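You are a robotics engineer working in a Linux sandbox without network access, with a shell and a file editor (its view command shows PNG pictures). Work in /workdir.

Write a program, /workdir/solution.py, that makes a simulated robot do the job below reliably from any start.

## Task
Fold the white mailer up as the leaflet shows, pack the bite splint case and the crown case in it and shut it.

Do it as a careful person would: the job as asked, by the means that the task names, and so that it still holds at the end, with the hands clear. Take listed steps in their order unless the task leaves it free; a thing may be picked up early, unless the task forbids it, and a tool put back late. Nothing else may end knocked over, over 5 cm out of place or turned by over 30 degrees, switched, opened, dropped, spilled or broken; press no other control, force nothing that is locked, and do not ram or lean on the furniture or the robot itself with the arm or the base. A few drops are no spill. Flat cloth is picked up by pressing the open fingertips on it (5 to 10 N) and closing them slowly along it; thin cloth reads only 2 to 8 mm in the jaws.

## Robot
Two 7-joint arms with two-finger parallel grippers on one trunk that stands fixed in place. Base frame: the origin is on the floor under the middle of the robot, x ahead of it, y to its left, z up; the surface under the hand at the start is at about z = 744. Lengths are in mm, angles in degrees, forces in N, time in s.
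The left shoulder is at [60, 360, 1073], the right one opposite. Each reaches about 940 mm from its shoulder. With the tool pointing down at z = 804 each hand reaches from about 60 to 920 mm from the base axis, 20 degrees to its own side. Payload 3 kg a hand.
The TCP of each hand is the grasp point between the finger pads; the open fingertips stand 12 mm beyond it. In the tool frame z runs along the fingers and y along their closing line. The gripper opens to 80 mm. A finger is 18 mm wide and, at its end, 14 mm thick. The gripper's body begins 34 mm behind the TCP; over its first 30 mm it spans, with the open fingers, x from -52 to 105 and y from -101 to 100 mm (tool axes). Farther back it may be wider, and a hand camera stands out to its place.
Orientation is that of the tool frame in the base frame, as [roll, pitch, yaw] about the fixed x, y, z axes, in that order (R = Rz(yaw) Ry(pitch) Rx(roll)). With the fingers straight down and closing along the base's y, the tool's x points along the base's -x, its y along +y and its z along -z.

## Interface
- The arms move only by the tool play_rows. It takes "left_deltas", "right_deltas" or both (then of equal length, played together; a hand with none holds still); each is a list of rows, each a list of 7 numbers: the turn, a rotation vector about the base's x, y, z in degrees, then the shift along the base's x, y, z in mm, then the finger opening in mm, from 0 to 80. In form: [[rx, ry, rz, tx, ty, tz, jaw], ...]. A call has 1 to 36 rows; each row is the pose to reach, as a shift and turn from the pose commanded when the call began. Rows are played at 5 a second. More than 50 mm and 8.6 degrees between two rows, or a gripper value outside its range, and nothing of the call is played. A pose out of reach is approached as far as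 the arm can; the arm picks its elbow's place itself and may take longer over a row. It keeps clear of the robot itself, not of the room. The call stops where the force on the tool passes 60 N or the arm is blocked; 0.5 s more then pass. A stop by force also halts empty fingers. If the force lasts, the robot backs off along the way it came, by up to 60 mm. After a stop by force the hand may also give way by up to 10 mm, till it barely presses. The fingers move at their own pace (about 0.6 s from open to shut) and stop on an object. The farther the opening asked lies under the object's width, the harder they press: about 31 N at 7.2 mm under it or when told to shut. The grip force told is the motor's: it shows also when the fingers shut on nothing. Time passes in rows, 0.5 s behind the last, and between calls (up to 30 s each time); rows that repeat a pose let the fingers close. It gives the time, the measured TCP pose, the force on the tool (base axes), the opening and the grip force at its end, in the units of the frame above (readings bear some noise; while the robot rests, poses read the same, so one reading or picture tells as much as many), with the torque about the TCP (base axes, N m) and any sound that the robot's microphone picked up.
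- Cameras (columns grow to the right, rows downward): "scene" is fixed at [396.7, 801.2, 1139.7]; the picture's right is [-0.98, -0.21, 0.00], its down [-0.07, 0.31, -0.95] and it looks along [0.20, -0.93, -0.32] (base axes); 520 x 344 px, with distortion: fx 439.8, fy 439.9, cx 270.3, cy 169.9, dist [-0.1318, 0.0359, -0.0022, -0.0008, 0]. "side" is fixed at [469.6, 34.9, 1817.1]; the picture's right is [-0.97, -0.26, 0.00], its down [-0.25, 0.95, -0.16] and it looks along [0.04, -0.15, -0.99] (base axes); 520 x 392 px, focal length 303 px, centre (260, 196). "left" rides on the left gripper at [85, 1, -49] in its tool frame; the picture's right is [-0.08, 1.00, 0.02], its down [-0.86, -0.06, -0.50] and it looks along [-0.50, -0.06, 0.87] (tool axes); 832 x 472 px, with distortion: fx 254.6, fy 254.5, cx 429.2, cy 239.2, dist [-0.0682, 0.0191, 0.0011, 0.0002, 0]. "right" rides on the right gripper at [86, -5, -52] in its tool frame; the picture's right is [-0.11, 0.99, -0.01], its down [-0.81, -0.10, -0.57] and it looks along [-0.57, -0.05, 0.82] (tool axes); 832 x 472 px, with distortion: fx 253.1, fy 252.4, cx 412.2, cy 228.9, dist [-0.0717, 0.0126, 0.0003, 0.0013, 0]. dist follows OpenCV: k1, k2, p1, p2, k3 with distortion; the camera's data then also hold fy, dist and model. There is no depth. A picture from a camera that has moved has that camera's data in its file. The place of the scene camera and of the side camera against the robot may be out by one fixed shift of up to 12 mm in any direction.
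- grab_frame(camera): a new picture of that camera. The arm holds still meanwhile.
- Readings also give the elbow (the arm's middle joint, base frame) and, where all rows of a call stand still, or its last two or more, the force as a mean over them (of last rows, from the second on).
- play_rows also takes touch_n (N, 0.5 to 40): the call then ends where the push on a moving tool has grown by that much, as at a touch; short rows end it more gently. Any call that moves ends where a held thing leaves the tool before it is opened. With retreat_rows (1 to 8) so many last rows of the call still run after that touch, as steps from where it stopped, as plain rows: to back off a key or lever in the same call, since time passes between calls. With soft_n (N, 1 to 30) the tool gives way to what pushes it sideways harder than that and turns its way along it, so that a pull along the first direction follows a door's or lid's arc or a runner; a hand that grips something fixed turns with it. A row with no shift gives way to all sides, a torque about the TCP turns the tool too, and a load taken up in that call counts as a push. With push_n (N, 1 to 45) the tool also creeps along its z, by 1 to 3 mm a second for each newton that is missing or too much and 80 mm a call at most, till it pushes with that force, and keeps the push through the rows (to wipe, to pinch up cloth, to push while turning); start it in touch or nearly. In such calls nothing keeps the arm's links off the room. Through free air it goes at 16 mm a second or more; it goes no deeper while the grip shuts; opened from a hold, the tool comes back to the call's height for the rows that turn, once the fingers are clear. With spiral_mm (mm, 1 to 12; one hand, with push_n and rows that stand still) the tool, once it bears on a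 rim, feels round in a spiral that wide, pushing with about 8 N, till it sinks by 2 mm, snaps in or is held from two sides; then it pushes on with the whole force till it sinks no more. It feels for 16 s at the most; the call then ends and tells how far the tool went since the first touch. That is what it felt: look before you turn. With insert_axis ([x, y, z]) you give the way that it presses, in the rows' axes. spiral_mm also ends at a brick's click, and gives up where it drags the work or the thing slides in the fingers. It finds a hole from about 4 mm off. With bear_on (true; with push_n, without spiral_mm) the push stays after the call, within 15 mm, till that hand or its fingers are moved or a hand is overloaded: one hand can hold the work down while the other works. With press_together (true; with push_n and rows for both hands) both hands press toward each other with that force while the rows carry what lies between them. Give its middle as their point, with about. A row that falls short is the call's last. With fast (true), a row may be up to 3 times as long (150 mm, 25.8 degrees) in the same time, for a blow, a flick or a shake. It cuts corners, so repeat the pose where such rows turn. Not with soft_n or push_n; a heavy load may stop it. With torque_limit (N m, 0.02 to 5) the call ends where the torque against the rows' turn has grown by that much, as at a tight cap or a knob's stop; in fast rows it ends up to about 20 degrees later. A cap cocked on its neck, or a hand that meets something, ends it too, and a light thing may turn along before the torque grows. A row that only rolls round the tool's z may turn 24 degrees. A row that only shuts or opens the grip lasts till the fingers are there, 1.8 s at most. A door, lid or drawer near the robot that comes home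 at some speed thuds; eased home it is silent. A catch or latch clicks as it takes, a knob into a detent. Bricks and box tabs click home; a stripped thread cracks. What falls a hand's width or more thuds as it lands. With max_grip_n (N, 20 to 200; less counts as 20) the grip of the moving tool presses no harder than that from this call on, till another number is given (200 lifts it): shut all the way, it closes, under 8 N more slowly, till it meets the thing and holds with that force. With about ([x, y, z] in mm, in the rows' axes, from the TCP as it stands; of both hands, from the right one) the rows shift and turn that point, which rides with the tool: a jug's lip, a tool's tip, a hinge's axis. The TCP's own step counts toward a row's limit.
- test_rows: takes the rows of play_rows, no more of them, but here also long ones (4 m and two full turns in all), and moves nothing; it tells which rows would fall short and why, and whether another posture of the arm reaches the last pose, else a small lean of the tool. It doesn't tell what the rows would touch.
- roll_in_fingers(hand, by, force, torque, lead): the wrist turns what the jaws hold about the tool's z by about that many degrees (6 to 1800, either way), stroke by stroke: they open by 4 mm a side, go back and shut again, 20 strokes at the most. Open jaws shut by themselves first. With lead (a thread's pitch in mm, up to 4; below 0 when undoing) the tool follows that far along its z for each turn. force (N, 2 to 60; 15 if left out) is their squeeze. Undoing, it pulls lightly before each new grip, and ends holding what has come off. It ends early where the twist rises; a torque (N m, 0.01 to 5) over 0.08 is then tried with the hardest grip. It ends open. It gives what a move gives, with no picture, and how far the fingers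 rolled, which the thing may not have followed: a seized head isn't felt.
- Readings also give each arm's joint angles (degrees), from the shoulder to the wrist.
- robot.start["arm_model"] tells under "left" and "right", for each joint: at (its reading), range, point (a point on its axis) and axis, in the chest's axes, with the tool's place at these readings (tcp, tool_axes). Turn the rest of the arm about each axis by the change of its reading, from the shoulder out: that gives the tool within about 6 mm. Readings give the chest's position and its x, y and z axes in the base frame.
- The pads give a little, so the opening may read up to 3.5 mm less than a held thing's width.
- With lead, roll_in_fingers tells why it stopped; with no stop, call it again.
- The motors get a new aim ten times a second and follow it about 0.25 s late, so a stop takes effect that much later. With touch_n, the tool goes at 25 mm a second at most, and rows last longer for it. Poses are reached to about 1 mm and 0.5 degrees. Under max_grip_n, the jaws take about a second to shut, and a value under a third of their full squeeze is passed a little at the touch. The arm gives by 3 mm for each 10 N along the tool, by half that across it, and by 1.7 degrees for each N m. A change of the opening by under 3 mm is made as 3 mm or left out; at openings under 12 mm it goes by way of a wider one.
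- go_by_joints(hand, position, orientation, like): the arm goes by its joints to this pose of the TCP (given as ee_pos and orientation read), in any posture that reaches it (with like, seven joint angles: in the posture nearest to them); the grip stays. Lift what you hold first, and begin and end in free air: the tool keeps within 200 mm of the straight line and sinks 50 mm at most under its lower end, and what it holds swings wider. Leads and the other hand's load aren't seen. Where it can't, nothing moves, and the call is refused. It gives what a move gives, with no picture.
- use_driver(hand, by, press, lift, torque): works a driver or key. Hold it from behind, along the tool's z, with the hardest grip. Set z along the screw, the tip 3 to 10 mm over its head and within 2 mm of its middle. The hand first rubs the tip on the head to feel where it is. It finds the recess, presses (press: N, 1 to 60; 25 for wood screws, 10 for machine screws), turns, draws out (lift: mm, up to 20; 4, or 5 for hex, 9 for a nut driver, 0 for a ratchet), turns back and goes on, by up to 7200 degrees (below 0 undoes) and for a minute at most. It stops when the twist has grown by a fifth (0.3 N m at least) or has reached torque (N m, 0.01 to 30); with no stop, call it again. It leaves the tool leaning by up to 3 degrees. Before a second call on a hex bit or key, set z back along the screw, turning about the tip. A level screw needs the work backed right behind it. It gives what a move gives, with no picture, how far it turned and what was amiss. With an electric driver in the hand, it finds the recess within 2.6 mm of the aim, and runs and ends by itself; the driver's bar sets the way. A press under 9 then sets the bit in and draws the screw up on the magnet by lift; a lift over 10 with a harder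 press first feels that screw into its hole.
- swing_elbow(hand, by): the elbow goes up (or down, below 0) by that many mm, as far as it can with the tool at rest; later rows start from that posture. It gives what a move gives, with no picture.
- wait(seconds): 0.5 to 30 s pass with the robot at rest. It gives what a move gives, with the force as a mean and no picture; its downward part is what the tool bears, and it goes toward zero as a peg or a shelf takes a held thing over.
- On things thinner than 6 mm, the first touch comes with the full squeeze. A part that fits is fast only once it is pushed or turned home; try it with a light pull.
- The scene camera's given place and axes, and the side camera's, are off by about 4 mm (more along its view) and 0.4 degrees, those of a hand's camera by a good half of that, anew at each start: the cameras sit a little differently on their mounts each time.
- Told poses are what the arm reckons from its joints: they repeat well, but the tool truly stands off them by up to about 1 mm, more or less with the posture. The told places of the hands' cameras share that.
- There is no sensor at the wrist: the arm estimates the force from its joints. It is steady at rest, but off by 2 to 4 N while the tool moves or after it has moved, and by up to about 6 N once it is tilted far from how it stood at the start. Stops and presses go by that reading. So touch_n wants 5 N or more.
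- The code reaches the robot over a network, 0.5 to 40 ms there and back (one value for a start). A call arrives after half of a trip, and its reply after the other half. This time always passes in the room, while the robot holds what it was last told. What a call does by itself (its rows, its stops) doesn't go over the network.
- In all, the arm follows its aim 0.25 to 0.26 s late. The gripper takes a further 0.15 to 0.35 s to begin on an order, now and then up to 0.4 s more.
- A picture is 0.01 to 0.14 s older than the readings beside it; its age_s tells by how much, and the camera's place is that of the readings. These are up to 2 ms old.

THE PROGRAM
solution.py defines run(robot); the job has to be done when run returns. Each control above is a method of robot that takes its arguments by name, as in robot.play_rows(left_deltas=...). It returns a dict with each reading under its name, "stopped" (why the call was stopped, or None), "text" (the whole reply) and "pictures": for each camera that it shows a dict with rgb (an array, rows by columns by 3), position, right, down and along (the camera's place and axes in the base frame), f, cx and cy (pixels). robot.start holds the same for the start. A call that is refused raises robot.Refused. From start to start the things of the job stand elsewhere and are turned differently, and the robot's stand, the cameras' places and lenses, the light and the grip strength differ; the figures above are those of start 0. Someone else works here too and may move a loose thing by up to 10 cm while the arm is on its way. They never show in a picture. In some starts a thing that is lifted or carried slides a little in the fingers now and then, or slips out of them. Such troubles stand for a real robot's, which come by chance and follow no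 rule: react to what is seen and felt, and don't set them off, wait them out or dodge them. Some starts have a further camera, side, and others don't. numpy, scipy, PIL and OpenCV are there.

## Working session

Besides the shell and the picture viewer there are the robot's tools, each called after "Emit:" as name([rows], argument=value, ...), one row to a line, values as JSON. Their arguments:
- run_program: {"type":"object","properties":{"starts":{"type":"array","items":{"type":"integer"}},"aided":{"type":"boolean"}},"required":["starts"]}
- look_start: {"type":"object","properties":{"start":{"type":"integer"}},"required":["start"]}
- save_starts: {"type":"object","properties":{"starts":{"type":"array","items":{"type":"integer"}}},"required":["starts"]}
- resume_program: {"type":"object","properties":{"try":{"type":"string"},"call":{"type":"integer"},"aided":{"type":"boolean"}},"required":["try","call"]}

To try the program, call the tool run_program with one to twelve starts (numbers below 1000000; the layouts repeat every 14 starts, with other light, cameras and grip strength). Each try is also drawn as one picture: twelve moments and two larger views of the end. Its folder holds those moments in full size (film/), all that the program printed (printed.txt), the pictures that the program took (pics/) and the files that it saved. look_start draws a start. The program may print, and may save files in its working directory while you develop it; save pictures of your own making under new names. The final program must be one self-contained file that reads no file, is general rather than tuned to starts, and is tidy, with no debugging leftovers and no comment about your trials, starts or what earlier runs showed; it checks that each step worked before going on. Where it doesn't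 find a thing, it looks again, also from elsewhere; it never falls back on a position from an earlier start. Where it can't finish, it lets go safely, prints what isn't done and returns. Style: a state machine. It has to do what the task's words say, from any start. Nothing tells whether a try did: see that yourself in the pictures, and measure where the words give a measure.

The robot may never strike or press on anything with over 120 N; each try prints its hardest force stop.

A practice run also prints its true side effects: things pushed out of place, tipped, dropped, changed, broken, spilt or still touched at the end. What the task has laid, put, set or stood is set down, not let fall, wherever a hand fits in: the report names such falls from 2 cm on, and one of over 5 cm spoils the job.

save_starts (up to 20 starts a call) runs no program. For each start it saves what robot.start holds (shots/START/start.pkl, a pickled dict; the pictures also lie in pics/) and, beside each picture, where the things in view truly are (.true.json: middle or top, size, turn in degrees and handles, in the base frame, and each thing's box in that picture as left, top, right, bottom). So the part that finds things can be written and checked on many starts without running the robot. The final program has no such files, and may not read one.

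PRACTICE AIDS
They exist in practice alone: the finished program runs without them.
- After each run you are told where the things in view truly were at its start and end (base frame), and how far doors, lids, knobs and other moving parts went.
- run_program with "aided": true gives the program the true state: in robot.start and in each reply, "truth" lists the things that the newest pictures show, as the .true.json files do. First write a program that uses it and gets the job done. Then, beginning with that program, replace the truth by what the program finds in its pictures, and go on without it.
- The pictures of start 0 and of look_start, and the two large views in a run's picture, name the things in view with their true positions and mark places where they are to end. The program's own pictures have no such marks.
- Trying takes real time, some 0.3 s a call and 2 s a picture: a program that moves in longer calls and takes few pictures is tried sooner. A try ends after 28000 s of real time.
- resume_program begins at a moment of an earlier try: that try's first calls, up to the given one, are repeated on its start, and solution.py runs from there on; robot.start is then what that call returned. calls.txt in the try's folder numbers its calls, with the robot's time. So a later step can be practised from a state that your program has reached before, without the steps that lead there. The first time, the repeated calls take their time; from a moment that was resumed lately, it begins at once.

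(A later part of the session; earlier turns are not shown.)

```bash
cd /workdir && ./lg 1; ./ts 310 600 $(ls runs | tail -1) | grep -E "slide|push_aside|shut:.*lid" | head -24 | sed -E 's/Lw=.. Rw=..//' | cut -c1-150
```

```text
#### 064_start3
 [pack 310] .17 HL326
pack: the case has slipped out of the fingers [pack 333] .15 [pack 342] .16
  case bite  None
  case bite  None
  case bite  None
  case bite  None
pack: the bite splint case is no longer where it was [pack 373] .16 [pack 395] .15
  inside bite est 50.7 true 51.0 y-0 @0.0,0.8,0.5 y-0.2 [pack 405] .16
  inside bite est 70.8 true 69.0 y-0 @-0.0,0.6,0.5 y-0.2 [pack 424] .15
  inside bite est 58.3 true 58.4 y-0 @-0.4,1.5,0.5 y-0.1
END t927  bite  -31,-1,13 y-0 crown 204,216,9 y9
337 slide:1216 |l -161.9,-3.1,70.0 F 2,-1,2 w0.0 |  @0.0,0.8,0.5 y-0.3
NOTE 338 slide:1217 stopped in row 18 (left hand): the force on the tool changed by as much as was asked
338 slide:1217 |l -161.6,-3.4,23.2 F 1,1,2 w0.0 |  @0.0,0.8,0.5 y-0.3
339 slide:1218 |l -161.9,-3.6,23.0 F 2,1,9 w0.0 |  @0.0,0.8,0.5 y-0.3
340 slide:1219 |l -249.5,-3.2,23.0 F 5,1,10 w0.0 |  @0.0,0.8,0.5 y-0.3
341 slide:1220 |l -250.1,-4.1,140.0 F 1,1,2 w0.0 |  @0.0,0.8,0.5 y-0.3
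403 push_aside:1236 |l -3.0,-0.8,59.3 F 1,1,1 w0.0 |  @0.0,0.8,0.5 y-0.2
404 push_aside:1237 |l -21.7,0.2,22.0 F 5,0,5 w0.0 |  @0.0,0.8,0.5 y-0.2
405 push_aside:1238 |l -23.0,-0.3,130.2 F 0,0,1 w0.0 |  @0.0,0.8,0.5 y-0.2
417 slide:1216 |l -40.1,1.2,69.2 F 1,-1,1 w0.0 |r 87.1,-75.4,62.4 F 4,-3,30 w79.8 |  @-2.0,3.6,0.5 y0.8
NOTE 418 slide:1217 stopped in row 17 (left hand): the force on the tool changed by as much as was asked
418 slide:1217 |l -39.7,0.8,23.7 F 1,-0,3 w0.0 |r 87.0,-75.3,62.4 F 4,-3,29 w79.8 |  @-2.0,3.6,0.5 y0.8
419 slide:1218 |l -39.6,1.5,23.5 F 2,-1,8 w0.0 |r 87.0,-75.3,62.4 F 4,-2,29 w79.8 |  @-2.0,3.6,0.5 y0.8
420 slide:1219 |l -29.0,2.0,23.3 F -4,-0,6 w0.0 |r 87.2,-75.3,62.5 F 4,-3,29 w79.8 |  @-2.0,3.6,0.5 y0.8
421 slide:1220 |l -27.7,1.2,140.2 F 2,0,-0 w0.0 |r 87.0,-75.3,62.4 F 4,-2,29 w79.8 |  @-2.0,3.6,0.5 y0.8
```

```bash
cd /workdir && ls && wc -l p/*.py && cat mk lg ts && ./ts 342 373 064_start3
```

```text
L
__pycache__
add1.py
add2.py
cam.py
cs.py
e1.py
e10.py
e2.py
e3.py
e4.py
e5.py
e6.py
e7.py
e8.py
e9.py
ed.py
geo.py
lg
looks.py
mk
mont.py
old
over.py
p
pics
runs
shots
solution.py
src
start0
t.py
t2.py
tab.py
tab2.py
tr
ts
v
vt.py
   65 p/a_head.py
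   82 p/b_model.py
  253 p/c_vision.py
  117 p/d_plan.py
  162 p/e_arms.py
  747 p/f_job.py
   89 p/z_dev.py
 1515 total
#!/usr/bin/env python3
"""mk [final] [stop=STATE] [resume=RUN:CALL]"""
import sys,glob,pickle,py_compile,os
os.chdir('/workdir'); a=dict(x.split('=') for x in sys.argv[1:] if '=' in x)
s=''.join(open(f).read() for f in sorted(glob.glob('p/[a-y]_*.py')))
if 'final' not in sys.argv:
    R=None
    if 'resume' in a:
        r,n=a['resume'].split(':'); R=pickle.load(open(glob.glob(f'runs/{r}*/s{int(n):03d}.pkl')[0],'rb'))
        if 'state' in a: R['state']=a['state']
    s+=open('p/z_dev.py').read()+f"\nSTOP={a.get('stop')!r}\nRESUME={R!r}\n"+(open(a['add']).read() if 'add' in a else '')
open('solution.py','w').write(s); py_compile.compile('solution.py',doraise=True)
#!/bin/bash
# lg N : logs of the last N runs, short
for d in $(ls -dtr /workdir/runs/* | tail -${1:-1}); do echo "#### $(basename $d)"; python3 - $d <<'P'
import sys,re
out=''
AB={'survey':'sv','calibrate':'cal','crease_ears':'ears','raise_front_wall':'FW','raise_back_wall':'BW','roll_first_side':'R1','roll_second_side':'R2','crease_wings':'wing','crease_tuck_flap':'tuck'}
for l in open(sys.argv[1]+'/log.txt').read().split('\n'):
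    l=re.sub(r' [LR][FB]e=9[2-9]| [LR][ti]=88','',l); l=re.sub(r'; the commanded.*| \(the readings.*|approached as far as the arm can: |the force on the tool passed its |stopped in ','',l)
    m=re.match(r'  look \d+ moved (\S+),(\S+) (\S+) L (\d+) (?:@(\S+),(\S+),\S+ y(\S+))?(.*)',l)
    if m and max(abs(float(m[1])),abs(float(m[2])))<8 and (not m[5] or max(abs(float(m[5])),abs(float(m[6])))<(4.6 if " cc" in out[-8:] else 2.6) and abs(float(m[7]))<1.5) and 'TILT' not in l: out+=f' .{int(m[4])//100}'+''.join('/'+x for x in m[8].split() if x[0] in 'Btl'); continue
    m=re.match(r'  case \w+ +err (\S+),(\S+) ',l)
    if m and abs(float(m[1]))+abs(float(m[2]))<11: continue
    m=re.match(r'  measure .*(ear|wing) (\S+) (\S+)',l)
    if m and float(m[2])>(78 if m[1]=='ear' else 60) and (m[3]=='None' or float(m[3])>85): continue
    if l.startswith(("Done","  plan","  shape lid shut")): continue
    if l.startswith('== arrange') or l.startswith('  plan') and '{}' in l: continue
    if 'heard: click, click' in l: out+=' cc'+l.split()[1]; continue
    if 'held thing left' in l and 'NOTE' in l: out+=' HL'+l.split()[1]; continue
    if l.startswith('=='): a=l.split(); out+=f' [{AB.get(a[1],a[1])} {a[3]}]'
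    elif l: out+='\n'+l[:190]
print(out)
P
done
#!/bin/bash
# short trace: no elbows, no go_home
/workdir/tr "$@" | grep -v "go_home" | sed -E 's/ e[0-9-]+,[0-9]+ j[0-9-]+,[0-9-]+//g; s/^ +//; s/; the commanded.*//; s/ \(the readings.*//' | cut -c1-160
342 stand_aside:1330 |l -271.3,-20.6,219.5 F 1,-1,1 w0.0 |  @0.0,0.8,0.5 y-0.3
== pack call 342 t797
look 345 moved 0.1,-0.1 -0.0 L 1630 @-0.1,0.9,0.5 y-0.3 
case bite  err -0.8,0.4 y-1 0.7,-0.0
case crown err -4.8,0.2 y1 -2.9,-4.6
346 stand_aside:1330 |r 270.5,-19.2,219.9 F -0,0,1 w80.0 |  @-0.1,0.9,0.5 y-0.3
347 put_in:1268 |l -268.8,0.4,251.2 F 2,2,2 w0.0 |  @-0.1,0.9,0.5 y-0.3
348 pick:830 |l -250.4,-3.3,179.2 F 2,0,1 w79.8 |  @-0.1,0.9,0.5 y-0.3
case bite  err -0.3,1.4 y0 -1.5,0.1
350 pick:830 |l -251.8,-3.6,104.0 F 2,-1,2 w79.8 |  @-0.1,0.9,0.5 y-0.3
case bite  err -1.4,1.5 y-0 -2.5,-0.7
352 pick:830 |l -251.9,-4.4,44.3 F 2,-0,2 w79.8 |  @-0.1,0.9,0.5 y-0.3
case bite  None
354 pick:830 |l -252.0,-4.0,139.3 F 1,2,1 w79.8 |  @-0.1,0.9,0.5 y-0.3
case bite  err -0.9,1.6 y0 -1.1,-0.3
356 pick:830 |l -252.1,-3.5,44.4 F 1,-0,2 w79.8 |  @-0.1,0.9,0.5 y-0.3
case bite  None
358 pick:830 |l -252.1,-3.9,139.4 F 2,-1,2 w79.8 |  @-0.1,0.9,0.5 y-0.3
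case bite  err -0.9,1.6 y1 -1.6,0.0
360 pick:830 |l -252.4,-3.4,43.7 F 1,0,2 w79.8 |  @-0.1,0.9,0.5 y-0.3
case bite  None
362 pick:830 |l -251.9,-4.1,139.2 F 3,1,1 w79.8 |  @-0.1,0.9,0.5 y-0.3
case bite  err -0.9,1.8 y-1 -0.9,-0.5
364 pick:830 |l -252.3,-3.3,44.4 F -1,0,1 w79.8 |  @-0.1,0.9,0.5 y-0.3
case bite  None
pack: the bite splint case is no longer where it was
366 withdraw:802 |l -252.3,-3.4,44.5 F -1,0,1 w79.8 |  @-0.1,0.9,0.5 y-0.3
367 withdraw:804 |l -252.3,-3.4,44.4 F -1,0,1 w79.8 |  @-0.1,0.9,0.5 y-0.3
368 withdraw:805 |l -251.8,-3.3,134.5 F 3,-1,-0 w79.8 |  @-0.1,0.9,0.5 y-0.3
369 withdraw:806 |l -252.2,-3.1,269.1 F 2,3,-0 w79.8 |  @-0.1,0.9,0.5 y-0.3
370 withdraw:802 |r 269.8,-19.7,220.0 F 1,-1,1 w80.0 |  @-0.1,0.9,0.5 y-0.3
371 withdraw:804 |r 269.9,-19.7,220.0 F 1,-0,1 w80.0 |  @-0.1,0.9,0.5 y-0.3
372 withdraw:805 |r 270.0,-20.6,310.7 F 1,1,-0 w80.0 |  @-0.1,0.9,0.5 y-0.3
373 withdraw:806 |r 270.3,-19.4,268.3 F 0,1,2 w80.0 |  @-0.1,0.9,0.5 y-0.3
== pack call 373 t835
```

```bash
cd /workdir && cat p/f_job.py
```

```text
# ---------------------------------------------------------------- the job

SETTING_TIME = 8  # a crease held this long keeps about 60 % of its bend
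SPRUNG = 53  # so a wall that was stood up springs back to this angle
LIFT = (0, 1, 2, 3, 4, 6, 8, 10, 12, 15, 18, 21, 25, 30, 35, 40, 45, 50)  # angles of a lift by the edge
WING_ROOM = 61  # cases that end here leave a gap for the lid's wings
LID = ("lid", "wing", "tuck flap")
EARS = [(hand, end) for end in ("front", "back") for hand in HANDS]
SIDE_FLAP = ("outer wall", "wall top", "inner wall")
FLAP_SHAPES = {"flat": (0, 0, 0), "sprung": (52, 40, 72), "rolled": (90, 90, 90)}
LID_SHAPES = {"shut": (90, 90), "ajar": (78, 100), "sprung": (55, 55), "open": (20, 60)}
UPRIGHT = dict.fromkeys(["front wall", "back wall"] + [f"{hand} {end} ear" for hand, end in EARS], 90)


def on_tuck_flap(lid, bend, along, outside=0.0):
    """y and z of a point on the tuck flap, with the lid raised by lid degrees and the flap bent by bend."""
    (c, s), (flap_c, flap_s) = cos_sin(lid), cos_sin(lid - bend)
    return 57.5 - 109.8 * c - along * flap_c + outside * flap_s, 64.3 + 109.8 * s + along * flap_s + outside * flap_c


class Job:
    """Each state does one step, checks it and returns the next state.

    A state that meets trouble is entered again once the hands are clear; it looks first, and
    goes on from what it sees.
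    """

    MOST_TROUBLES, MOST_VISITS = 5, 15

    def __init__(self, robot):
        self.arms = Arms(robot)
        self.corrections = {hand: np.zeros(7) for hand in HANDS}
        self.mailer = self.table = self.lead = None
        self.cases, self.visits = {}, Counter()

    def run(self):
        way_back = {self.arrange: self.survey, self.calibrate: self.survey,
                    self.roll_first_side: self.raise_back_wall, self.shut: self.inspect}
        state, troubles = self.survey, Counter()
        while state:
            step = state.__name__.replace("_", " ")
            if troubles[state] == self.MOST_TROUBLES or self.visits[state] == self.MOST_VISITS:
                print(f"Not done: the step '{step}' and all that follows it. The mailer is not packed and shut.")
                return
            self.visits[state] += 1
            try:
                state = state()
            except Trouble as trouble:
                print(f"{step}: {trouble}")
                self.withdraw()
                troubles[state] += 1
                state = way_back.get(state, state)
        print("Done: the mailer is folded, holds both cases and is shut.")

    # ------------------------------------------------------------ looking

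    def view(self, hand):
        picture = self.arms.call("grab_frame", camera=hand)["pictures"][hand]
        return View(picture, hand, self.arms.pose(hand), self.corrections)

    def overviews(self, spread=230):
        """Pictures of the whole table from high up."""
        views = []
        for x in (580, 400):
            frame = Mailer([x, 0, TABLE_ABOUT], WORK_YAW)
            self.arms.move_together({hand: [poser(frame, hand)(spread, 0, 360), STAY, STAY] for hand in HANDS})
            views += [self.view(hand) for hand in HANDS]
        return views

    def go_home(self, hands=HANDS):
        """Hands clear of the mailer, with their cameras on it."""
        self.arms.move_together({hand: [poser(self.mailer, hand)(140, -90, 260, spin=60), STAY, STAY] for hand in hands})
        for hand in hands:
            self.arms.raise_elbow(hand)

    def look(self, hands=HANDS, doubtful=()):
        """Find the mailer anew; the panels whose names end in a doubtful word don't count."""
        self.go_home(hands)
        views = [self.view(hand) for hand in hands]
        panels = [name for name in PANELS if not name.endswith(doubtful)]
        for span, swing, band in ((16, 4, 4), (130, 40, 8)):
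            shifts = np.arange(-span, span + 1, band)
            guess = search(self.mailer, views, panels, grid(shifts, shifts, 0), range(-swing, swing + 1, band // 2), band)
            mailer, agreeing = refine(guess, views, panels)
            if agreeing > 270 * len(hands):
                self.mailer = mailer
                return views
        raise Trouble("the mailer is not where it was")

    def measure(self, views, panel, low, high):
        self.mailer = self.mailer.bent(panel, crease_angle(self.mailer, views, panel, range(low, high + 1, 2)))
        return self.mailer.angles[panel]

    def likeliest(self, views, panels, shapes):
        """Which of the shapes the pictures show; each gives the bends of these panels."""
        origin, yaw, angles = self.mailer.origin, self.mailer.yaw, self.mailer.angles
        mailers = {shape: Mailer(origin, yaw, angles | dict(zip(panels, bends))) for shape, bends in shapes.items()}
        best = min(mailers, key=lambda shape: sum(view.misfit(mailers[shape], self.table) for view in views))
        self.mailer = mailers[best]
        return best

    def search_cases(self, names, views):
        """Find the cases in these pictures, or else in new ones from other places."""
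        for spread in (230, 400, 150, None):
            found = {name: find_case(name, views, self.table) for name in names}
            self.cases.update({name: case for name, case in found.items() if case})
            names = [name for name in names if not found[name]]
            if not names:
                return
            views = self.overviews(spread) if spread else []
        raise Trouble(f"the {names[0]} is not to be seen")

    def withdraw(self, hands=HANDS):
        """Set down what is carried, let go of the rest and lift the hands clear."""
        arms = self.arms
        for hand in hands:
            try:
                if arms.carrying == hand and arms.width(hand) > 15:
                    arms.carrying = None
                    arms.shift(hand, (self.table.height - arms.tip(hand)[2]) * Z, step=4, touch_n=6)
                arms.carrying = None if arms.carrying == hand else arms.carrying
                if arms.tip(hand)[2] < TABLE_ABOUT + 240:
                    arms.ease_off(hand, 0)
                    if arms.width(hand) > 1:
                        arms.jaws(hand, arms.width(hand) + 12)
                    arms.shift(hand, -90 * arms.told[hand].axes[:, 2], step=8)
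                    arms.shift(hand, (TABLE_ABOUT + 260 - arms.tip(hand)[2]) * Z, step=20)
            except Trouble as trouble:
                print(f"while lifting the {hand} hand clear: {trouble}")

    # ------------------------------------------------------------ handling the cases

    def grip_on(self, case, hand):
        """The pose that takes a case by its long sides; far away the wrist leans toward the shoulder."""
        outward = bearing(case.place - SHOULDERS[hand])
        askew = wrap(case.yaw - outward, 90 if case.length < 1.2 * case.width else 180)
        ahead, across = cos_sin(askew)
        needed = max(0, stretch(hand, case.place) - REACH) / 2.9
        lean = np.clip(needed * across, -8, 8)
        tilt = min(21, (needed - lean * across) / max(ahead, 0.3))
        height = 9 + 0.4 * abs(lean)
        return poser(Mailer(case.place, outward + askew - 90), "right")(0, 0, height, 80, lean=-lean, tilt=-tilt)

    def pick(self, name, hand):
        """Take the case and lift it just clear of the other things. Gives the pose it was taken in."""
        arms = self.arms
        heights = [170, 95, 35]
        for _ in range(9):
            expected, height = self.cases[name], heights.pop(0)
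            grip = self.grip_on(expected, hand)
            arms.move(hand, grip._replace(place=grip.place + height * Z), STAY, STAY, step=min(40, height / 3))
            case = self.cases[name] = find_case(name, [self.view(hand)], self.table) or expected
            if case is expected or np.linalg.norm(case.place - expected.place) > 15:
                heights = [130, 35]
            if not heights:
                break
        else:
            raise Trouble(f"the {name} is no longer where it was")
        grip = self.grip_on(case, hand)
        arms.move(hand, grip._replace(place=grip.place + 22 * Z), step=8)
        if arms.move(hand, grip, step=4, touch_n=8) and arms.pose(hand)[0][2] > grip.place[2] + 5:
            raise Trouble(f"the fingers came down on the {name}")
        arms.jaws(hand, 0, max_grip_n=200)
        if abs(arms.width(hand) - case.width) > 12:
            raise Trouble(f"the jaws missed the {name}")
        arms.carrying = hand
        arms.shift(hand, 28 * Z, step=10)
        return grip

    def release(self, hand, gap):
        if self.arms.width(hand) < 30:
            raise Trouble("the case has slipped out of the fingers")
        self.arms.carrying = None
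        self.arms.jaws(hand, self.arms.width(hand) + gap)

    def park(self, name, place):
        arms, hand = self.arms, nearer_hand(self.cases[name].place)
        arms.shift(OTHER[hand], 200 * SIDE[hand] * Y)
        grip = self.pick(name, hand)
        target = grip.place + place - self.cases[name].place
        arms.move(hand, Waypoint(target + 28 * Z), step=20)
        arms.move(hand, Waypoint(target), step=3, touch_n=6)
        self.release(hand, 16)
        arms.shift(hand, 170 * Z)

    # ------------------------------------------------------------ moving the flat blank

    def drag(self, poses):
        """Move the blank along the poses between two fingertips, as far as the arms get in one stroke."""
        arms = self.arms
        notch, count = best_stroke(poses)
        if count < 2:
            raise Trouble("the mailer is out of the hands' reach")
        twist = WORK_YAW - (poses[0].yaw + poses[count - 1].yaw) / 2
        spins = {hand: 90 * round((twist + 45 * SIDE[hand]) / 90) for hand in HANDS}

        def in_notch(hand, pose, gap, z):
            fingertip = np.abs(turn(Z, spins[hand]) @ [14, 9, 0])
            x, y, _ = SIDE[hand] * (notch + np.sign(notch) * (fingertip + gap))
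            return poser(pose, "right")(x, y, z + self.table.height - pose.origin[2], 0, spin=spins[hand])

        def both(stations, **options):
            return arms.move_together({hand: [in_notch(hand, *s) for s in stations] for hand in HANDS}, **options)

        start, end = poses[0], poses[count - 1]
        both([(start, 18, 160)] * 3)
        seen, agreeing = refine(start, [self.view(hand) for hand in HANDS], PANELS)
        if agreeing < 200 or np.linalg.norm(seen.origin - start.origin) > 10:
            raise Trouble("the mailer is no longer where it was")
        both([(start, 18, 26)], step=20)
        if both([(start, 18, 9)], step=4, touch_n=8) or not both([(start, 18, -10)], step=1.5, touch_n=6):
            raise Trouble("the fingertips did not find the table")
        self.table.height = arms.tip(max(HANDS, key=lambda hand: arms.force(hand)[2]))[2]
        both([(start, 18, 0.9), (start, 0.5, 0.9)], step=5)
        both([(pose, 0.5, 0.9) for pose in poses[:count]])
        both([(end, 6, 0.9), (end, 8, 30)], step=5)
        both([(end, 8, 200)])

    # ------------------------------------------------------------ states

    def survey(self):
        """Find the blank, the table and the cases."""
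        views = self.overviews(230 if self.table else 230 + 80 * (self.visits[self.survey] - 1))
        self.mailer = find_blank(views)
        table, self.table = self.table, self.table or Table(views, self.mailer)
        self.mailer.origin[2] = self.table.height
        self.search_cases(CASES, views)
        if not table:
            self.table.note_obstacles(self.cases.values())
        return self.arrange

    def arrange(self):
        """Make one move toward a layout in which the blank faces the robot with room all round."""
        plan = plan_layout(self.mailer, self.cases, self.table)
        if plan.parking:
            self.park(*next(iter(plan.parking.items())))
        elif not arrived(plan.poses):
            self.drag(plan.poses)
        else:
            return self.calibrate
        return self.survey

    def calibrate(self):
        """Feel the table's height, and find how the cameras sit by seeing the blank from three sides."""
        arms, heights, views = self.arms, [], []
        self.go_home()
        for hand in HANDS:
            at = poser(self.mailer, hand)
            arms.move(hand, at(130, 0, 60, 0, spin=60))
            arms.move(hand, at(130, 0, 14), step=12)
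            if not arms.move(hand, at(130, 0, -10), step=1.5, touch_n=6):
                raise Trouble("the fingertips did not find the table")
            heights.append(arms.tip(hand)[2] - CARD)
            arms.ease_off(hand)
            self.go_home([hand])
        self.table.height = self.mailer.origin[2] = np.mean(heights)
        for x, y, z, spin in ((140, -90, 260, 60), (130, 110, 220, 150), (150, -40, 200, -25)):
            arms.move_together({hand: [poser(self.mailer, hand)(x, y, z, spin=spin), STAY, STAY] for hand in HANDS})
            views += [self.view(hand) for hand in HANDS]
        self.mailer, agreeing = refine(self.mailer, views, PANELS, lenses=True)
        if agreeing < 2500:
            raise Trouble("the mailer is no longer where it was")
        self.lead = nearer_hand(self.mailer.origin)
        return self.crease_ears

    def crease_ears(self):
        """Give all four ears a lasting bend, so that they turn in with their walls."""
        for _ in range(3):
            views = self.look(doubtful=("ear",))
            slack = [(hand, end) for hand, end in EARS if self.measure(views, f"{hand} {end} ear", 0, 110) < 75]
            if not slack:
                return self.raise_front_wall
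            for k, (hand, end) in enumerate(slack):
                if k:
                    self.look(doubtful=("ear",))
                self.crease_ear(hand, end)
        raise Trouble("an ear does not stay up")

    def crease_ear(self, hand, end):
        arms, helper, y = self.arms, OTHER[hand], 84 if end == "back" else -84
        at, helper_at = poser(self.mailer, hand), poser(self.mailer, helper)

        def underside(angle, along):
            c, s = cos_sin(angle)
            return 85 + along * c + 1.5 * s, y, 1.5 + along * s - 1.5 * c

        def on_wall(z, x=45):
            return helper_at(x, 1.05 * y, z, 24, spin=90, lean=18, point=(9, 0, 12))

        def at_edge(angle, along, lean=0, up=0.0):
            return at(*np.add(underside(angle, along), up * Z), 0, lean=lean, point=(0, 14, 12))

        def behind(angle, along, up_finger=0, lean=20):
            return at(*underside(angle, along), 0, spin=90, lean=lean, point=(-9, 0, 12 - up_finger))

        arms.move_together({hand: [at_edge(0, 90, up=80)], helper: [on_wall(80, x=140)]})
        arms.move_together({hand: [at_edge(0, 62, up=70), at_edge(0, 62, up=15)],
                            helper: [on_wall(70), on_wall(15)]}, step=15)
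        arms.move(helper, on_wall(CARD), step=4)
        arms.bear_on(helper, 30)
        if self.mailer.angles[f"{hand} {end} ear"] < 15:  # lift it by the friction of a finger pressed to its edge
< truncated lines 302-444 >
...9 * top_s + along * s - 1.5 * c + up, 0,
                      lean=0.2 * angle, point=(0, 14, 12))

        arms.move(hand, at_edge(0, 80, up=130), at_edge(0, 72, up=70))
        arms.move(hand, at_edge(0, 72, up=15), step=12)
        arms.move(hand, at_edge(0, 70, up=-0.8), at_edge(0, 55.5, up=-0.8), step=3)
        arms.move(hand, *[at_edge(angle, 55.5) for angle in LIFT])
        arms.wait(5)
        arms.move(hand, at_edge(50, 68), at_edge(30, 72), step=5)

    def roll_over(self, hand, shape):
        """The inner finger raises the flap and tucks its end down inside; the outer one keeps the wall up."""
        arms, at = self.arms, poser(self.mailer, hand)

        def finger_back(x, z, lean, jaw=0):
            return at(x, -4, z, jaw, lean=lean, point=(0, 14 + jaw / 2, 12))

        def raising(angle, jaw=0):
            c, s = cos_sin(angle)
            return finger_back(88.3 + 92 * c, 1.5 + 92 * s, np.interp(angle, [32, 60], [30, 25]), jaw)

        def astride(x, z, lean, outer_x):
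            jaw = (outer_x - x) / cos_sin(lean)[0]
            return at(x, -4, z, jaw, lean=lean, point=(0, jaw / 2, 12))

        def tucking(angle, along, lean, outer_x=90.5):
            c, s = cos_sin(angle)
            return astride(82 + along * c + 1.5 * s, 67 + along * s - 1.5 * c, lean, outer_x)

        if shape == "flat":
            arms.move(hand, finger_back(225, 14, 20), step=5)
            arms.move(hand, finger_back(211, 15, 20), finger_back(203, 28, 25), finger_back(191, 38, 30),
                      finger_back(180, 42, 30), raising(32), raising(45), raising(60, 30),
                      *[raising(angle, 60) for angle in range(70, 111, 10)], astride(52, 80, 25, 110), step=4, swing=3)
        else:
            arms.move(hand, astride(88, 140, 32, 150))
            arms.move(hand, astride(88, 80, 32, 150), astride(50, 79, 30, 112), step=4)
        for stage in ([astride(36, 82, 25, 100), tucking(172, 50, 25, 92)],
                      [tucking(185, 49, 24), tucking(200, 47, 22), tucking(215, 45, 18)],
                      [tucking(230, 43, 12), tucking(240, 42, 8), tucking(250, 41, 4)],
                      [tucking(258, 40.5, 0), tucking(265, 40, 0)]):
            arms.move(hand, *stage, step=3, swing=2, max_grip_n=200)
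            if np.linalg.norm(arms.force(hand)) > 35:
                raise Trouble(f"the {hand} inner wall is caught on something")

    def press_tabs_home(self, hand):
        """The jaws guide the tabs to their slots while the palm presses on the wall's top.

        Where a steady push is not enough, a squeeze and release jogs the tabs in.
        """
        arms, at, clicks = self.arms, poser(self.mailer, hand), self.arms.clicks
        for snug in (11.2, 10.6, 11.6):
            arms.move(hand, at(86, -4, 26, 0), *[STAY] * 20, step=9)
            arms.jaws(hand, 15)
            arms.jaws(hand, snug)
            for jaw, force in ((snug, 10), (snug, 30), (snug, 38), (snug, 28), (15, 28), (15, 38), (15, 45),
                               (0, 30), (15, 30), (0, 37), (15, 37), (0, 44), (15, 44)):
                if arms.clicks == clicks:
                    arms.move(hand, Waypoint(jaw=jaw), *[STAY] * 11, push_n=force)
            arms.ease_off(hand, 0)
            if arms.clicks > clicks:
                break
        arms.jaws(hand, 50)
        if arms.clicks > clicks:
            arms.push(hand, 35, rows=15)
        arms.ease_off(hand)
        arms.move(hand, at(90, -4, 90, 70), at(130, -4, 125), step=6)

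    def locate(self, name):
        """The hand on the case's side of the mailer, and the case's x and y as that hand's waypoints have them."""
        x, y, _ = self.mailer.from_base(self.cases[name].place)
        return "right" if x > 0 else "left", abs(x), y

    def packed(self, name):
        _, x, y = self.locate(name)
        return x < 75 and abs(y) < 50

    def edges(self, name):
        """How far from the box's middle the case's inner and outer edges lie."""
        case, x = self.cases[name], self.locate(name)[1]
        half = np.abs(cos_sin(case.yaw - self.mailer.yaw)) @ [case.length, case.width] / 2
        return x - half, x + half

    def look_inside(self, names):
        self.stand_aside(OTHER[self.lead])
        self.arms.move(self.lead, poser(self.mailer, self.lead)(0, -10, 130, 80), STAY, STAY)
        views = [self.view(self.lead)]
        self.cases.update({name: find_case(name, views, self.table, CARD) or self.cases[name] for name in names})
        self.stand_aside(self.lead)

    def slide(self, hand, over_case, outward):
        """Slide a case sideways under the closed fingertips."""
        arms = self.arms
        arms.move(hand, over_case._replace(place=over_case.place + 90 * Z), over_case)
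        if arms.shift(hand, -60 * Z, step=3, touch_n=6):
            arms.shift(hand, -3 * Z)
            arms.shift(hand, self.mailer.axes @ X * SIDE[hand] * outward, step=3)
        arms.shift(hand, 120 * Z, step=15)
        self.stand_aside(hand)

    def draw_from_wall(self, name):
        hand, x, y = self.locate(name)
        self.hold_rim(OTHER[hand])
        self.slide(hand, poser(self.mailer, hand)(x - 4, min(y, 10), 70, 0, lean=-6), WING_ROOM - 3 - self.edges(name)[1])
        self.arms.ease_off(OTHER[hand])
        self.arms.shift(OTHER[hand], 60 * Z)

    def push_aside(self, name):
        (hand, _, y), (inner, outer) = self.locate(name), self.edges(name)

        def beside(x, z):
            return poser(self.mailer, hand)(x, min(y, 0), z, 0, point=(0, 14, 12))

        self.arms.move(hand, beside(inner - 9, 130), beside(inner - 9, 60))
        self.arms.move(hand, beside(inner - 9, 20.5), beside(inner + WING_ROOM - outer, 20.5), step=4)
        self.arms.shift(hand, 110 * Z, step=15)

    def pack(self):
        """Make one move toward having the cases side by side in the box, with room for the lid's wings."""
        self.search_cases(CASES, self.look())
        inside = [name for name in CASES if self.packed(name)]
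        waiting = [name for name in CASES if name not in inside]
        if inside and self.visits[self.pack] < 10:
            self.look_inside(inside)
            name = max(inside, key=lambda name: self.edges(name)[1])
            if self.edges(name)[1] > WING_ROOM + 7:
                self.draw_from_wall(name)
                return self.pack
            if waiting and self.edges(name)[1] < WING_ROOM - 5:
                self.push_aside(name)
                return self.pack
        if not waiting:
            return self.crease_wings
        hand, x, y = self.locate(waiting[0])
        if x < 215 and abs(y) < 180:  # too near the box for the open hand
            self.slide(hand, poser(self.mailer, hand)(x, y, 70, 0, spin=90, lean=25), 250 - x)
        else:
            self.put_in(waiting[0], *inside)
        return self.pack

    def put_in(self, name, neighbour=None):
        arms, (hand, x, y) = self.arms, self.locate(name)
        at = poser(self.mailer, hand)
        side = -1 if neighbour and self.locate(neighbour)[0] == hand else 1
        self.stand_aside(OTHER[hand])
        arms.move(hand, at(270, 0, 250, spin=45))
        self.pick(name, hand)
        slot = side * (50 - arms.width(hand) / 2)
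        arms.move(hand, Waypoint(np.append(at(max(x, 265), y, 0).place[:2], arms.told[hand].place[2])),
                  at(265, -4, 36), at(200, -4, 36), at(150, -4, 88), at(slot, -4, 88), step=20)
        arms.move(hand, at(slot, -4, 26 if neighbour else 21), step=5, touch_n=7)  # a finger stays above the neighbour
        if self.mailer.from_base(arms.tip(hand))[2] > 31:
            raise Trouble(f"the {name} does not go down into the box")
        self.release(hand, 4)
        arms.move(hand, at(slot, -4, 90), step=8)
        arms.move(hand, at(150, -20, 150))

    def hold_side_wall(self, hand):
        arms, at = self.arms, poser(self.mailer, hand)
        arms.move(hand, at(130, -70, 110, 30, tilt=-15), at(85, -51, 85, tilt=-15))
        arms.move(hand, at(85, -36, 36, tilt=-15), step=10)
        arms.jaws(hand, 0, max_grip_n=200)
        if not 5 < arms.width(hand) < 14:
            raise Trouble(f"the jaws missed the {hand} wall")
        arms.bear_on(hand, 15)

    def let_side_wall_go(self, hand):
        arms = self.arms
        arms.ease_off(hand, 0)
        arms.jaws(hand, 24)
        arms.shift(hand, -55 * arms.told[hand].axes[:, 2], step=12)
        arms.move(hand, poser(self.mailer, hand)(180, -80, 130))

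    def crease_wings(self):
        """Crease the first wing that is still flat."""
        views = self.look(doubtful=("wing",))
        flat = [hand for hand in HANDS if self.measure(views, f"{hand} wing", 0, 96) < 45]
        if not flat:
            return self.crease_tuck_flap
        self.stand_aside(flat[0])
        self.hold_side_wall(OTHER[flat[0]])
        self.crease_wing(flat[0])
        self.let_side_wall_go(OTHER[flat[0]])
        return self.crease_wings

    def crease_wing(self, hand):
        """From the side, push the wing forward with the back of a finger, then squeeze it toward the lid."""
        arms, at = self.arms, poser(self.mailer, hand)

        def behind(angle, along, jaw, face, away=0):
            c, s = cos_sin(angle)
            return at(77 + along * c + 1.5 * s + away, 59 - along * s + 1.5 * c, 122 + away / 3, jaw,
                      spin=90, lean=72, point=(9, jaw / 2 + face, 12))

        arms.move(hand, behind(-30, 45, 0, 14, away=90))
        arms.move(hand, behind(-30, 45, 0, 14), step=15)
        arms.move(hand, *[behind(angle, 40, 0, 14) for angle in (0, 15, 30, 45)],
                  behind(55, 42, 20, 14), behind(65, 44, 40, 14), behind(75, 45, 60, 14), behind(88, 46, 60, 14),
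                  behind(95, 32, 60, 0), behind(110, 31, 48, 0), behind(125, 31, 32, 0),
                  behind(140, 30, 21, 0), behind(157, 30, 14.7, 0), step=3, max_grip_n=200)
        arms.wait(SETTING_TIME)
        arms.move(hand, behind(125, 31, 45, 0), behind(95, 34, 60, 0), step=4)
        arms.move(hand, behind(95, 34, 60, 0, away=110), step=15)
        self.stand_aside(hand)
        self.mailer = self.mailer.bent(f"{hand} wing", 93)

    def stand_aside(self, hand):
        self.arms.move(hand, poser(self.mailer, hand)(270, -20, 220, spin=45))
        self.arms.raise_elbow(hand)

    def crease_tuck_flap(self):
        """Pinch the flap from the side and bend it forward."""
        arms, hand = self.arms, "left"
        self.look()
        at = poser(self.mailer, hand)

        def on_flap(bend, jaw, away=0):
            return at(54 + away, *on_tuck_flap(92, bend, 34), jaw, spin=90, lean=75, tilt=2 - bend)

        self.stand_aside(hand)
        self.hold_side_wall(OTHER[hand])
        arms.move(hand, on_flap(0, 60, away=100))
        arms.move(hand, on_flap(0, 60), step=15)
        arms.jaws(hand, 0, max_grip_n=20)
        arms.move(hand, *[on_flap(bend, 0) for bend in range(5, 86, 5)], swing=3)
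        arms.wait(6)
        if not 1 < arms.width(hand) < 8:
            raise Trouble("the jaws missed the tuck flap")
        arms.move(hand, *[on_flap(bend, 0) for bend in range(80, 49, -5)])
        arms.jaws(hand, 16)
        arms.move(hand, on_flap(50, 16, away=100), step=15)
        self.stand_aside(hand)
        self.let_side_wall_go(OTHER[hand])
        self.stand_aside(OTHER[hand])
        self.mailer = self.mailer.bent("tuck flap", 47)
        return self.shut

    def hold_rim(self, hand):
        """Hold the box down by the outer edge of a side wall, where the lid gets past the finger."""
        def on_rim(z, away=0):
            return poser(self.mailer, hand)(91 + away, -33, z, 80, spin=90, lean=16, point=(0, -47, 12))

        self.arms.move(hand, on_rim(110, away=30))
        self.arms.move(hand, on_rim(80), step=10)
        self.arms.move(hand, on_rim(62), step=3)
        self.arms.bear_on(hand, 30)

    def shut(self):
        """A finger on the tuck flap and one on the lid bring it down and steer the flap in behind the front wall."""
        arms, hand, helper = self.arms, "left", "right"

        def on_flap(raised, bend, along=37, face=0, forward=0, down=0, jaw=None):
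            y, z = on_tuck_flap(raised, bend, along, CARD / 2)
            jaw = jaw or np.interp(raised, [31, 40, 50], [54, 47, 44])
            return poser(self.mailer, hand)(48, y - forward, z - down, jaw, spin=90, lean=15, tilt=-11,
                                            point=(9, jaw / 2 + face, 12))

        def steer_in():
            for bend in (115, 123, 131):
                arms.move(hand, on_flap(46, bend - 10), on_flap(40, bend - 2), step=2)
                if not arms.move(hand, *[on_flap(raised, bend) for raised in (35, 31, 27, 23)], STAY, step=2, touch_n=15):
                    return
            raise Trouble("the tuck flap does not go in")

        self.look(doubtful=("tuck flap",))
        self.hold_rim(helper)
        self.look([hand], doubtful=("tuck flap",))
        arms.move(hand, poser(self.mailer, hand)(150, 0, 260, 44, spin=90, lean=15, tilt=-11))
        lid, flap = 91 - self.mailer.angles.get("lid", -1), self.mailer.angles["tuck flap"]
        if lid > 55:
            arms.move(hand, on_flap(lid, flap, 50, 14, down=-40))
            arms.move(hand, on_flap(lid, flap, 50, 14), on_flap(lid - 1, 65, 50, 14), on_flap(lid - 4, 85, 50, 14),
                      on_flap(min(lid - 4, 75), 88), on_flap(65, 90), on_flap(55, 94), step=3)
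            steer_in()
        elif flap < 80:  # the lid has sprung back from a miss: a push on the flap's edge bends it and lifts the lid
            arms.move(hand, on_flap(lid, flap, 55, forward=15, down=-50, jaw=80))
            arms.move(hand, on_flap(lid, flap, 55, forward=15, down=6, jaw=80), on_flap(42, 85, 55, down=6, jaw=80),
                      on_flap(46, 105, 55, down=4, jaw=80), step=3)
            steer_in()
        else:
            arms.move(hand, on_flap(23, 110, forward=19, down=-50, jaw=75))
        arms.move(hand, on_flap(23, 110, forward=19, down=1, jaw=75), STAY,
                  on_flap(23, 110, forward=24, down=14, jaw=79), step=3)
        arms.push(hand, 15, rows=8)
        arms.wait(SETTING_TIME + 2)
        for each in (hand, helper):
            arms.ease_off(each)
            arms.shift(each, 60 * Z)
            self.go_home([each])
        self.mailer.angles.update({"lid": 90, "tuck flap": 90})
        return self.inspect

    def inspect(self):
        """See that the lid stays shut by itself."""
        self.arms.wait(SETTING_TIME)
        self.look(doubtful=LID)
        self.arms.move_together({hand: [poser(self.mailer, hand)(150, -50, 190, spin=90, lean=25), STAY, STAY]
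                                 for hand in HANDS})
        shape = self.likeliest([self.view(hand) for hand in HANDS], ["lid", "tuck flap"], LID_SHAPES)
        return None if shape == "shut" else self.shut


def run(robot):
    Job(robot).run()
```

```bash
cd /workdir && sed -n 300,446p p/f_job.py
```

```text
        arms.bear_on(helper, 30)
        if self.mailer.angles[f"{hand} {end} ear"] < 15:  # lift it by the friction of a finger pressed to its edge
            arms.move(hand, at_edge(0, 61, up=-0.7), at_edge(0, 46, up=-0.7), step=3)
            arms.move(hand, *[at_edge(angle, 46, lean=0.3 * angle) for angle in LIFT])
            arms.wait(5)
            arms.move(hand, at_edge(50, 58, lean=15), at_edge(35, 70, lean=10), step=5)
        arms.move(hand, behind(30, 70), behind(20, 60, 10))
        arms.move(hand, *[behind(angle, 51, 7.25 + angle / 8) for angle in (22, 30, 40, 50, 60, 70)],
                  *[behind(angle, 35) for angle in (*range(75, 150, 10), 152, 158)], step=4)
        arms.wait(SETTING_TIME)
        arms.move(hand, behind(130, 40), behind(110, 45), behind(90, 55), behind(80, 90), behind(45, 120, lean=0))
        arms.move(helper, on_wall(70), on_wall(90, x=140))
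        self.mailer = self.mailer.bent(f"{hand} {end} ear", 94)

    def look_at_wall(self, wall, hands=HANDS):
        """Find the mailer, and whether this wall still lies flat or how far it has sprung back."""
        views = self.look(hands, doubtful=("front wall", "front ear") if wall == "front wall" else (wall, "back ear", *LID))
        if self.measure(views, wall, 0, 66) < 15:
            self.mailer = self.mailer.bent(wall, 0)
        return self.mailer.angles[wall]

    def hold_side_flap(self, hand):
        arms, at = self.arms, poser(self.mailer, hand)
        arms.move(hand, at(175, 0, 130, 60, spin=90), at(175, 0, 60, spin=90))
        arms.move(hand, at(175, 0, 15, spin=90), step=12)
        arms.move(hand, at(175, 0, CARD, spin=90), step=4)
        arms.bear_on(hand, 30)

    def crank(self, hand, wall, first_tilt, last_tilt):
        """Pinch an upright ear and use it as a crank to stand its wall up; ends holding it.

        The wrist can't turn all the way with the wall, so it takes a new grip on the way.
        """
        arms, way = self.arms, 1 if wall == "back wall" else -1

        def on_ear(angle, jaw=0, up=-1.0):
            c, s = cos_sin(angle)
            return poser(self.mailer, hand)(85, way * (56.5 + 41 * (c - s)), 1.5 + 41 * (c + s) + up, jaw,
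                                            tilt=way * max(last_tilt, first_tilt + start - angle), point=(0, 0, 3))

        start = self.look_at_wall(wall)
        self.hold_side_flap(OTHER[hand])
        for _ in range(4):
            end = min(start + first_tilt - last_tilt, 75)
            arms.move(hand, on_ear(start, 30, up=95), on_ear(start, 30, up=45))
            arms.move(hand, on_ear(start, 30, up=0), step=10)
            arms.jaws(hand, 0, max_grip_n=20)
            arms.wait(0.5)
            if not 1 < arms.width(hand) < 6:
                raise Trouble(f"the jaws missed the {wall}'s ear")
            arms.move(hand, *[on_ear(angle) for angle in np.linspace(start, end, 16)])
            if end > 60:
                arms.move(hand, *[on_ear(angle) for angle in np.linspace(end, 90.5, 10)], push_n=20)
                arms.wait(SETTING_TIME)
                arms.ease_off(OTHER[hand])
                arms.shift(OTHER[hand], 120 * Z)
                self.mailer = self.mailer.bent(wall, 90)
                return
            arms.wait(SETTING_TIME)
            self.let_ear_go(hand)
            start = self.look_at_wall(wall, [hand])
        raise Trouble(f"the {wall} does not come up")

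    def let_ear_go(self, hand):
        self.arms.jaws(hand, 16)
        self.arms.shift(hand, 90 * Z, step=15)

    def raise_front_wall(self):
        self.crank(self.lead, "front wall", 28, -24)
        pull = np.clip(self.mailer.origin[0] - (WORK_X - PULL), 0, PULL)
        self.arms.shift(self.lead, self.mailer.axes @ [0, -pull, 1], step=8)
        self.mailer.origin = self.mailer.to_base(-pull * Y)
        self.let_ear_go(self.lead)
        if self.look_at_wall("front wall") < SPRUNG - 10:
            raise Trouble("the front wall has fallen back")
        return self.raise_back_wall

    def raise_back_wall(self):
        """Stand the back wall up; then the other gripper's body, laid across two ears, holds both walls upright."""
        arms, hand, helper = self.arms, self.lead, OTHER[self.lead]
        self.mailer = self.mailer.bent("front wall", SPRUNG)
        self.crank(hand, "back wall", 38, -10)
        self.look([helper])
        at = poser(self.mailer, helper)
        arms.move(helper, at(140, -42, 140, 0, lean=-3), at(140, -42, 70, lean=-3))
        arms.move(helper, at(140, -42, 34, lean=-3), step=12)
        arms.move(helper, *[at(140, y, z, lean=-3) for y, z in ((-42, 23), (-30, 20), (-19, 15), (-10, 10), (-3, 5))], step=2)
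        arms.bear_on(helper, 35)
        self.let_ear_go(hand)
        self.mailer.angles.update(UPRIGHT)
        return self.roll_first_side

    def roll_first_side(self):
        hand, helper = self.lead, OTHER[self.lead]
        self.roll_side(hand)
        self.arms.ease_off(helper)
        self.arms.shift(helper, self.mailer.axes @ [0, -10, 50])
        return self.roll_second_side

    def roll_second_side(self):
        arms, hand, helper = self.arms, OTHER[self.lead], self.lead
        self.look_at_side(hand, HANDS)
        at = poser(self.mailer, helper)
        arms.move(helper, at(100, -20, 110, 0, spin=45, lean=12))
        arms.move(helper, at(85, -15, 85, spin=45, lean=12), step=12)
        arms.move(helper, at(85, -15, 68, spin=45, lean=12), step=3)
        arms.bear_on(helper, 25)
        self.roll_side(hand)
        arms.ease_off(helper)
        arms.shift(helper, self.mailer.axes @ [0, -10, 50])
        return self.pack

    def look_at_side(self, hand, hands):
        """Find the mailer, and whether this side's flap is flat, has sprung half open or is rolled up."""
        panels = tuple(f"{hand} {panel}" for panel in SIDE_FLAP)
        views = self.look(hands, doubtful=panels)
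        return self.likeliest(views, panels, FLAP_SHAPES), views

    def roll_side(self, hand):
        """While the other hand holds the mailer down, roll a side flap over the ears until its tabs click."""
        for attempts_left in range(4, -1, -1):
            shape, views = self.look_at_side(hand, [hand])
            if shape == "rolled":
                return
            if min(crease_angle(self.mailer, views, wall, range(30, 93, 4)) for wall in ("front wall", "back wall")) < 65:
                raise Trouble("the front and back walls are not upright")
            if not attempts_left:
                raise Trouble(f"the tabs of the {hand} wall do not stay home")
            try:
                if shape == "flat":
                    self.lift_side_flap(hand)
                self.roll_over(hand, shape)
                self.press_tabs_home(hand)
            except Trouble as trouble:
                print(f"rolling the {hand} wall: {trouble}")
                self.withdraw([hand])

    def lift_side_flap(self, hand):
        """Bend the flap's end up by the friction of a finger pressed to its edge, so that a finger fits under it."""
        arms, at = self.arms, poser(self.mailer, hand)

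        def at_edge(angle, along, up=0.0):
            c, s = cos_sin(angle)
            top_c, top_s = cos_sin(np.interp(angle, [0, 15, 50], [0, 7, 12]))
            return at(151.3 + 6.9 * top_c + along * c + 1.5 * s, -4, 1.5 + 6.9 * top_s + along * s - 1.5 * c + up, 0,
                      lean=0.2 * angle, point=(0, 14, 12))
```

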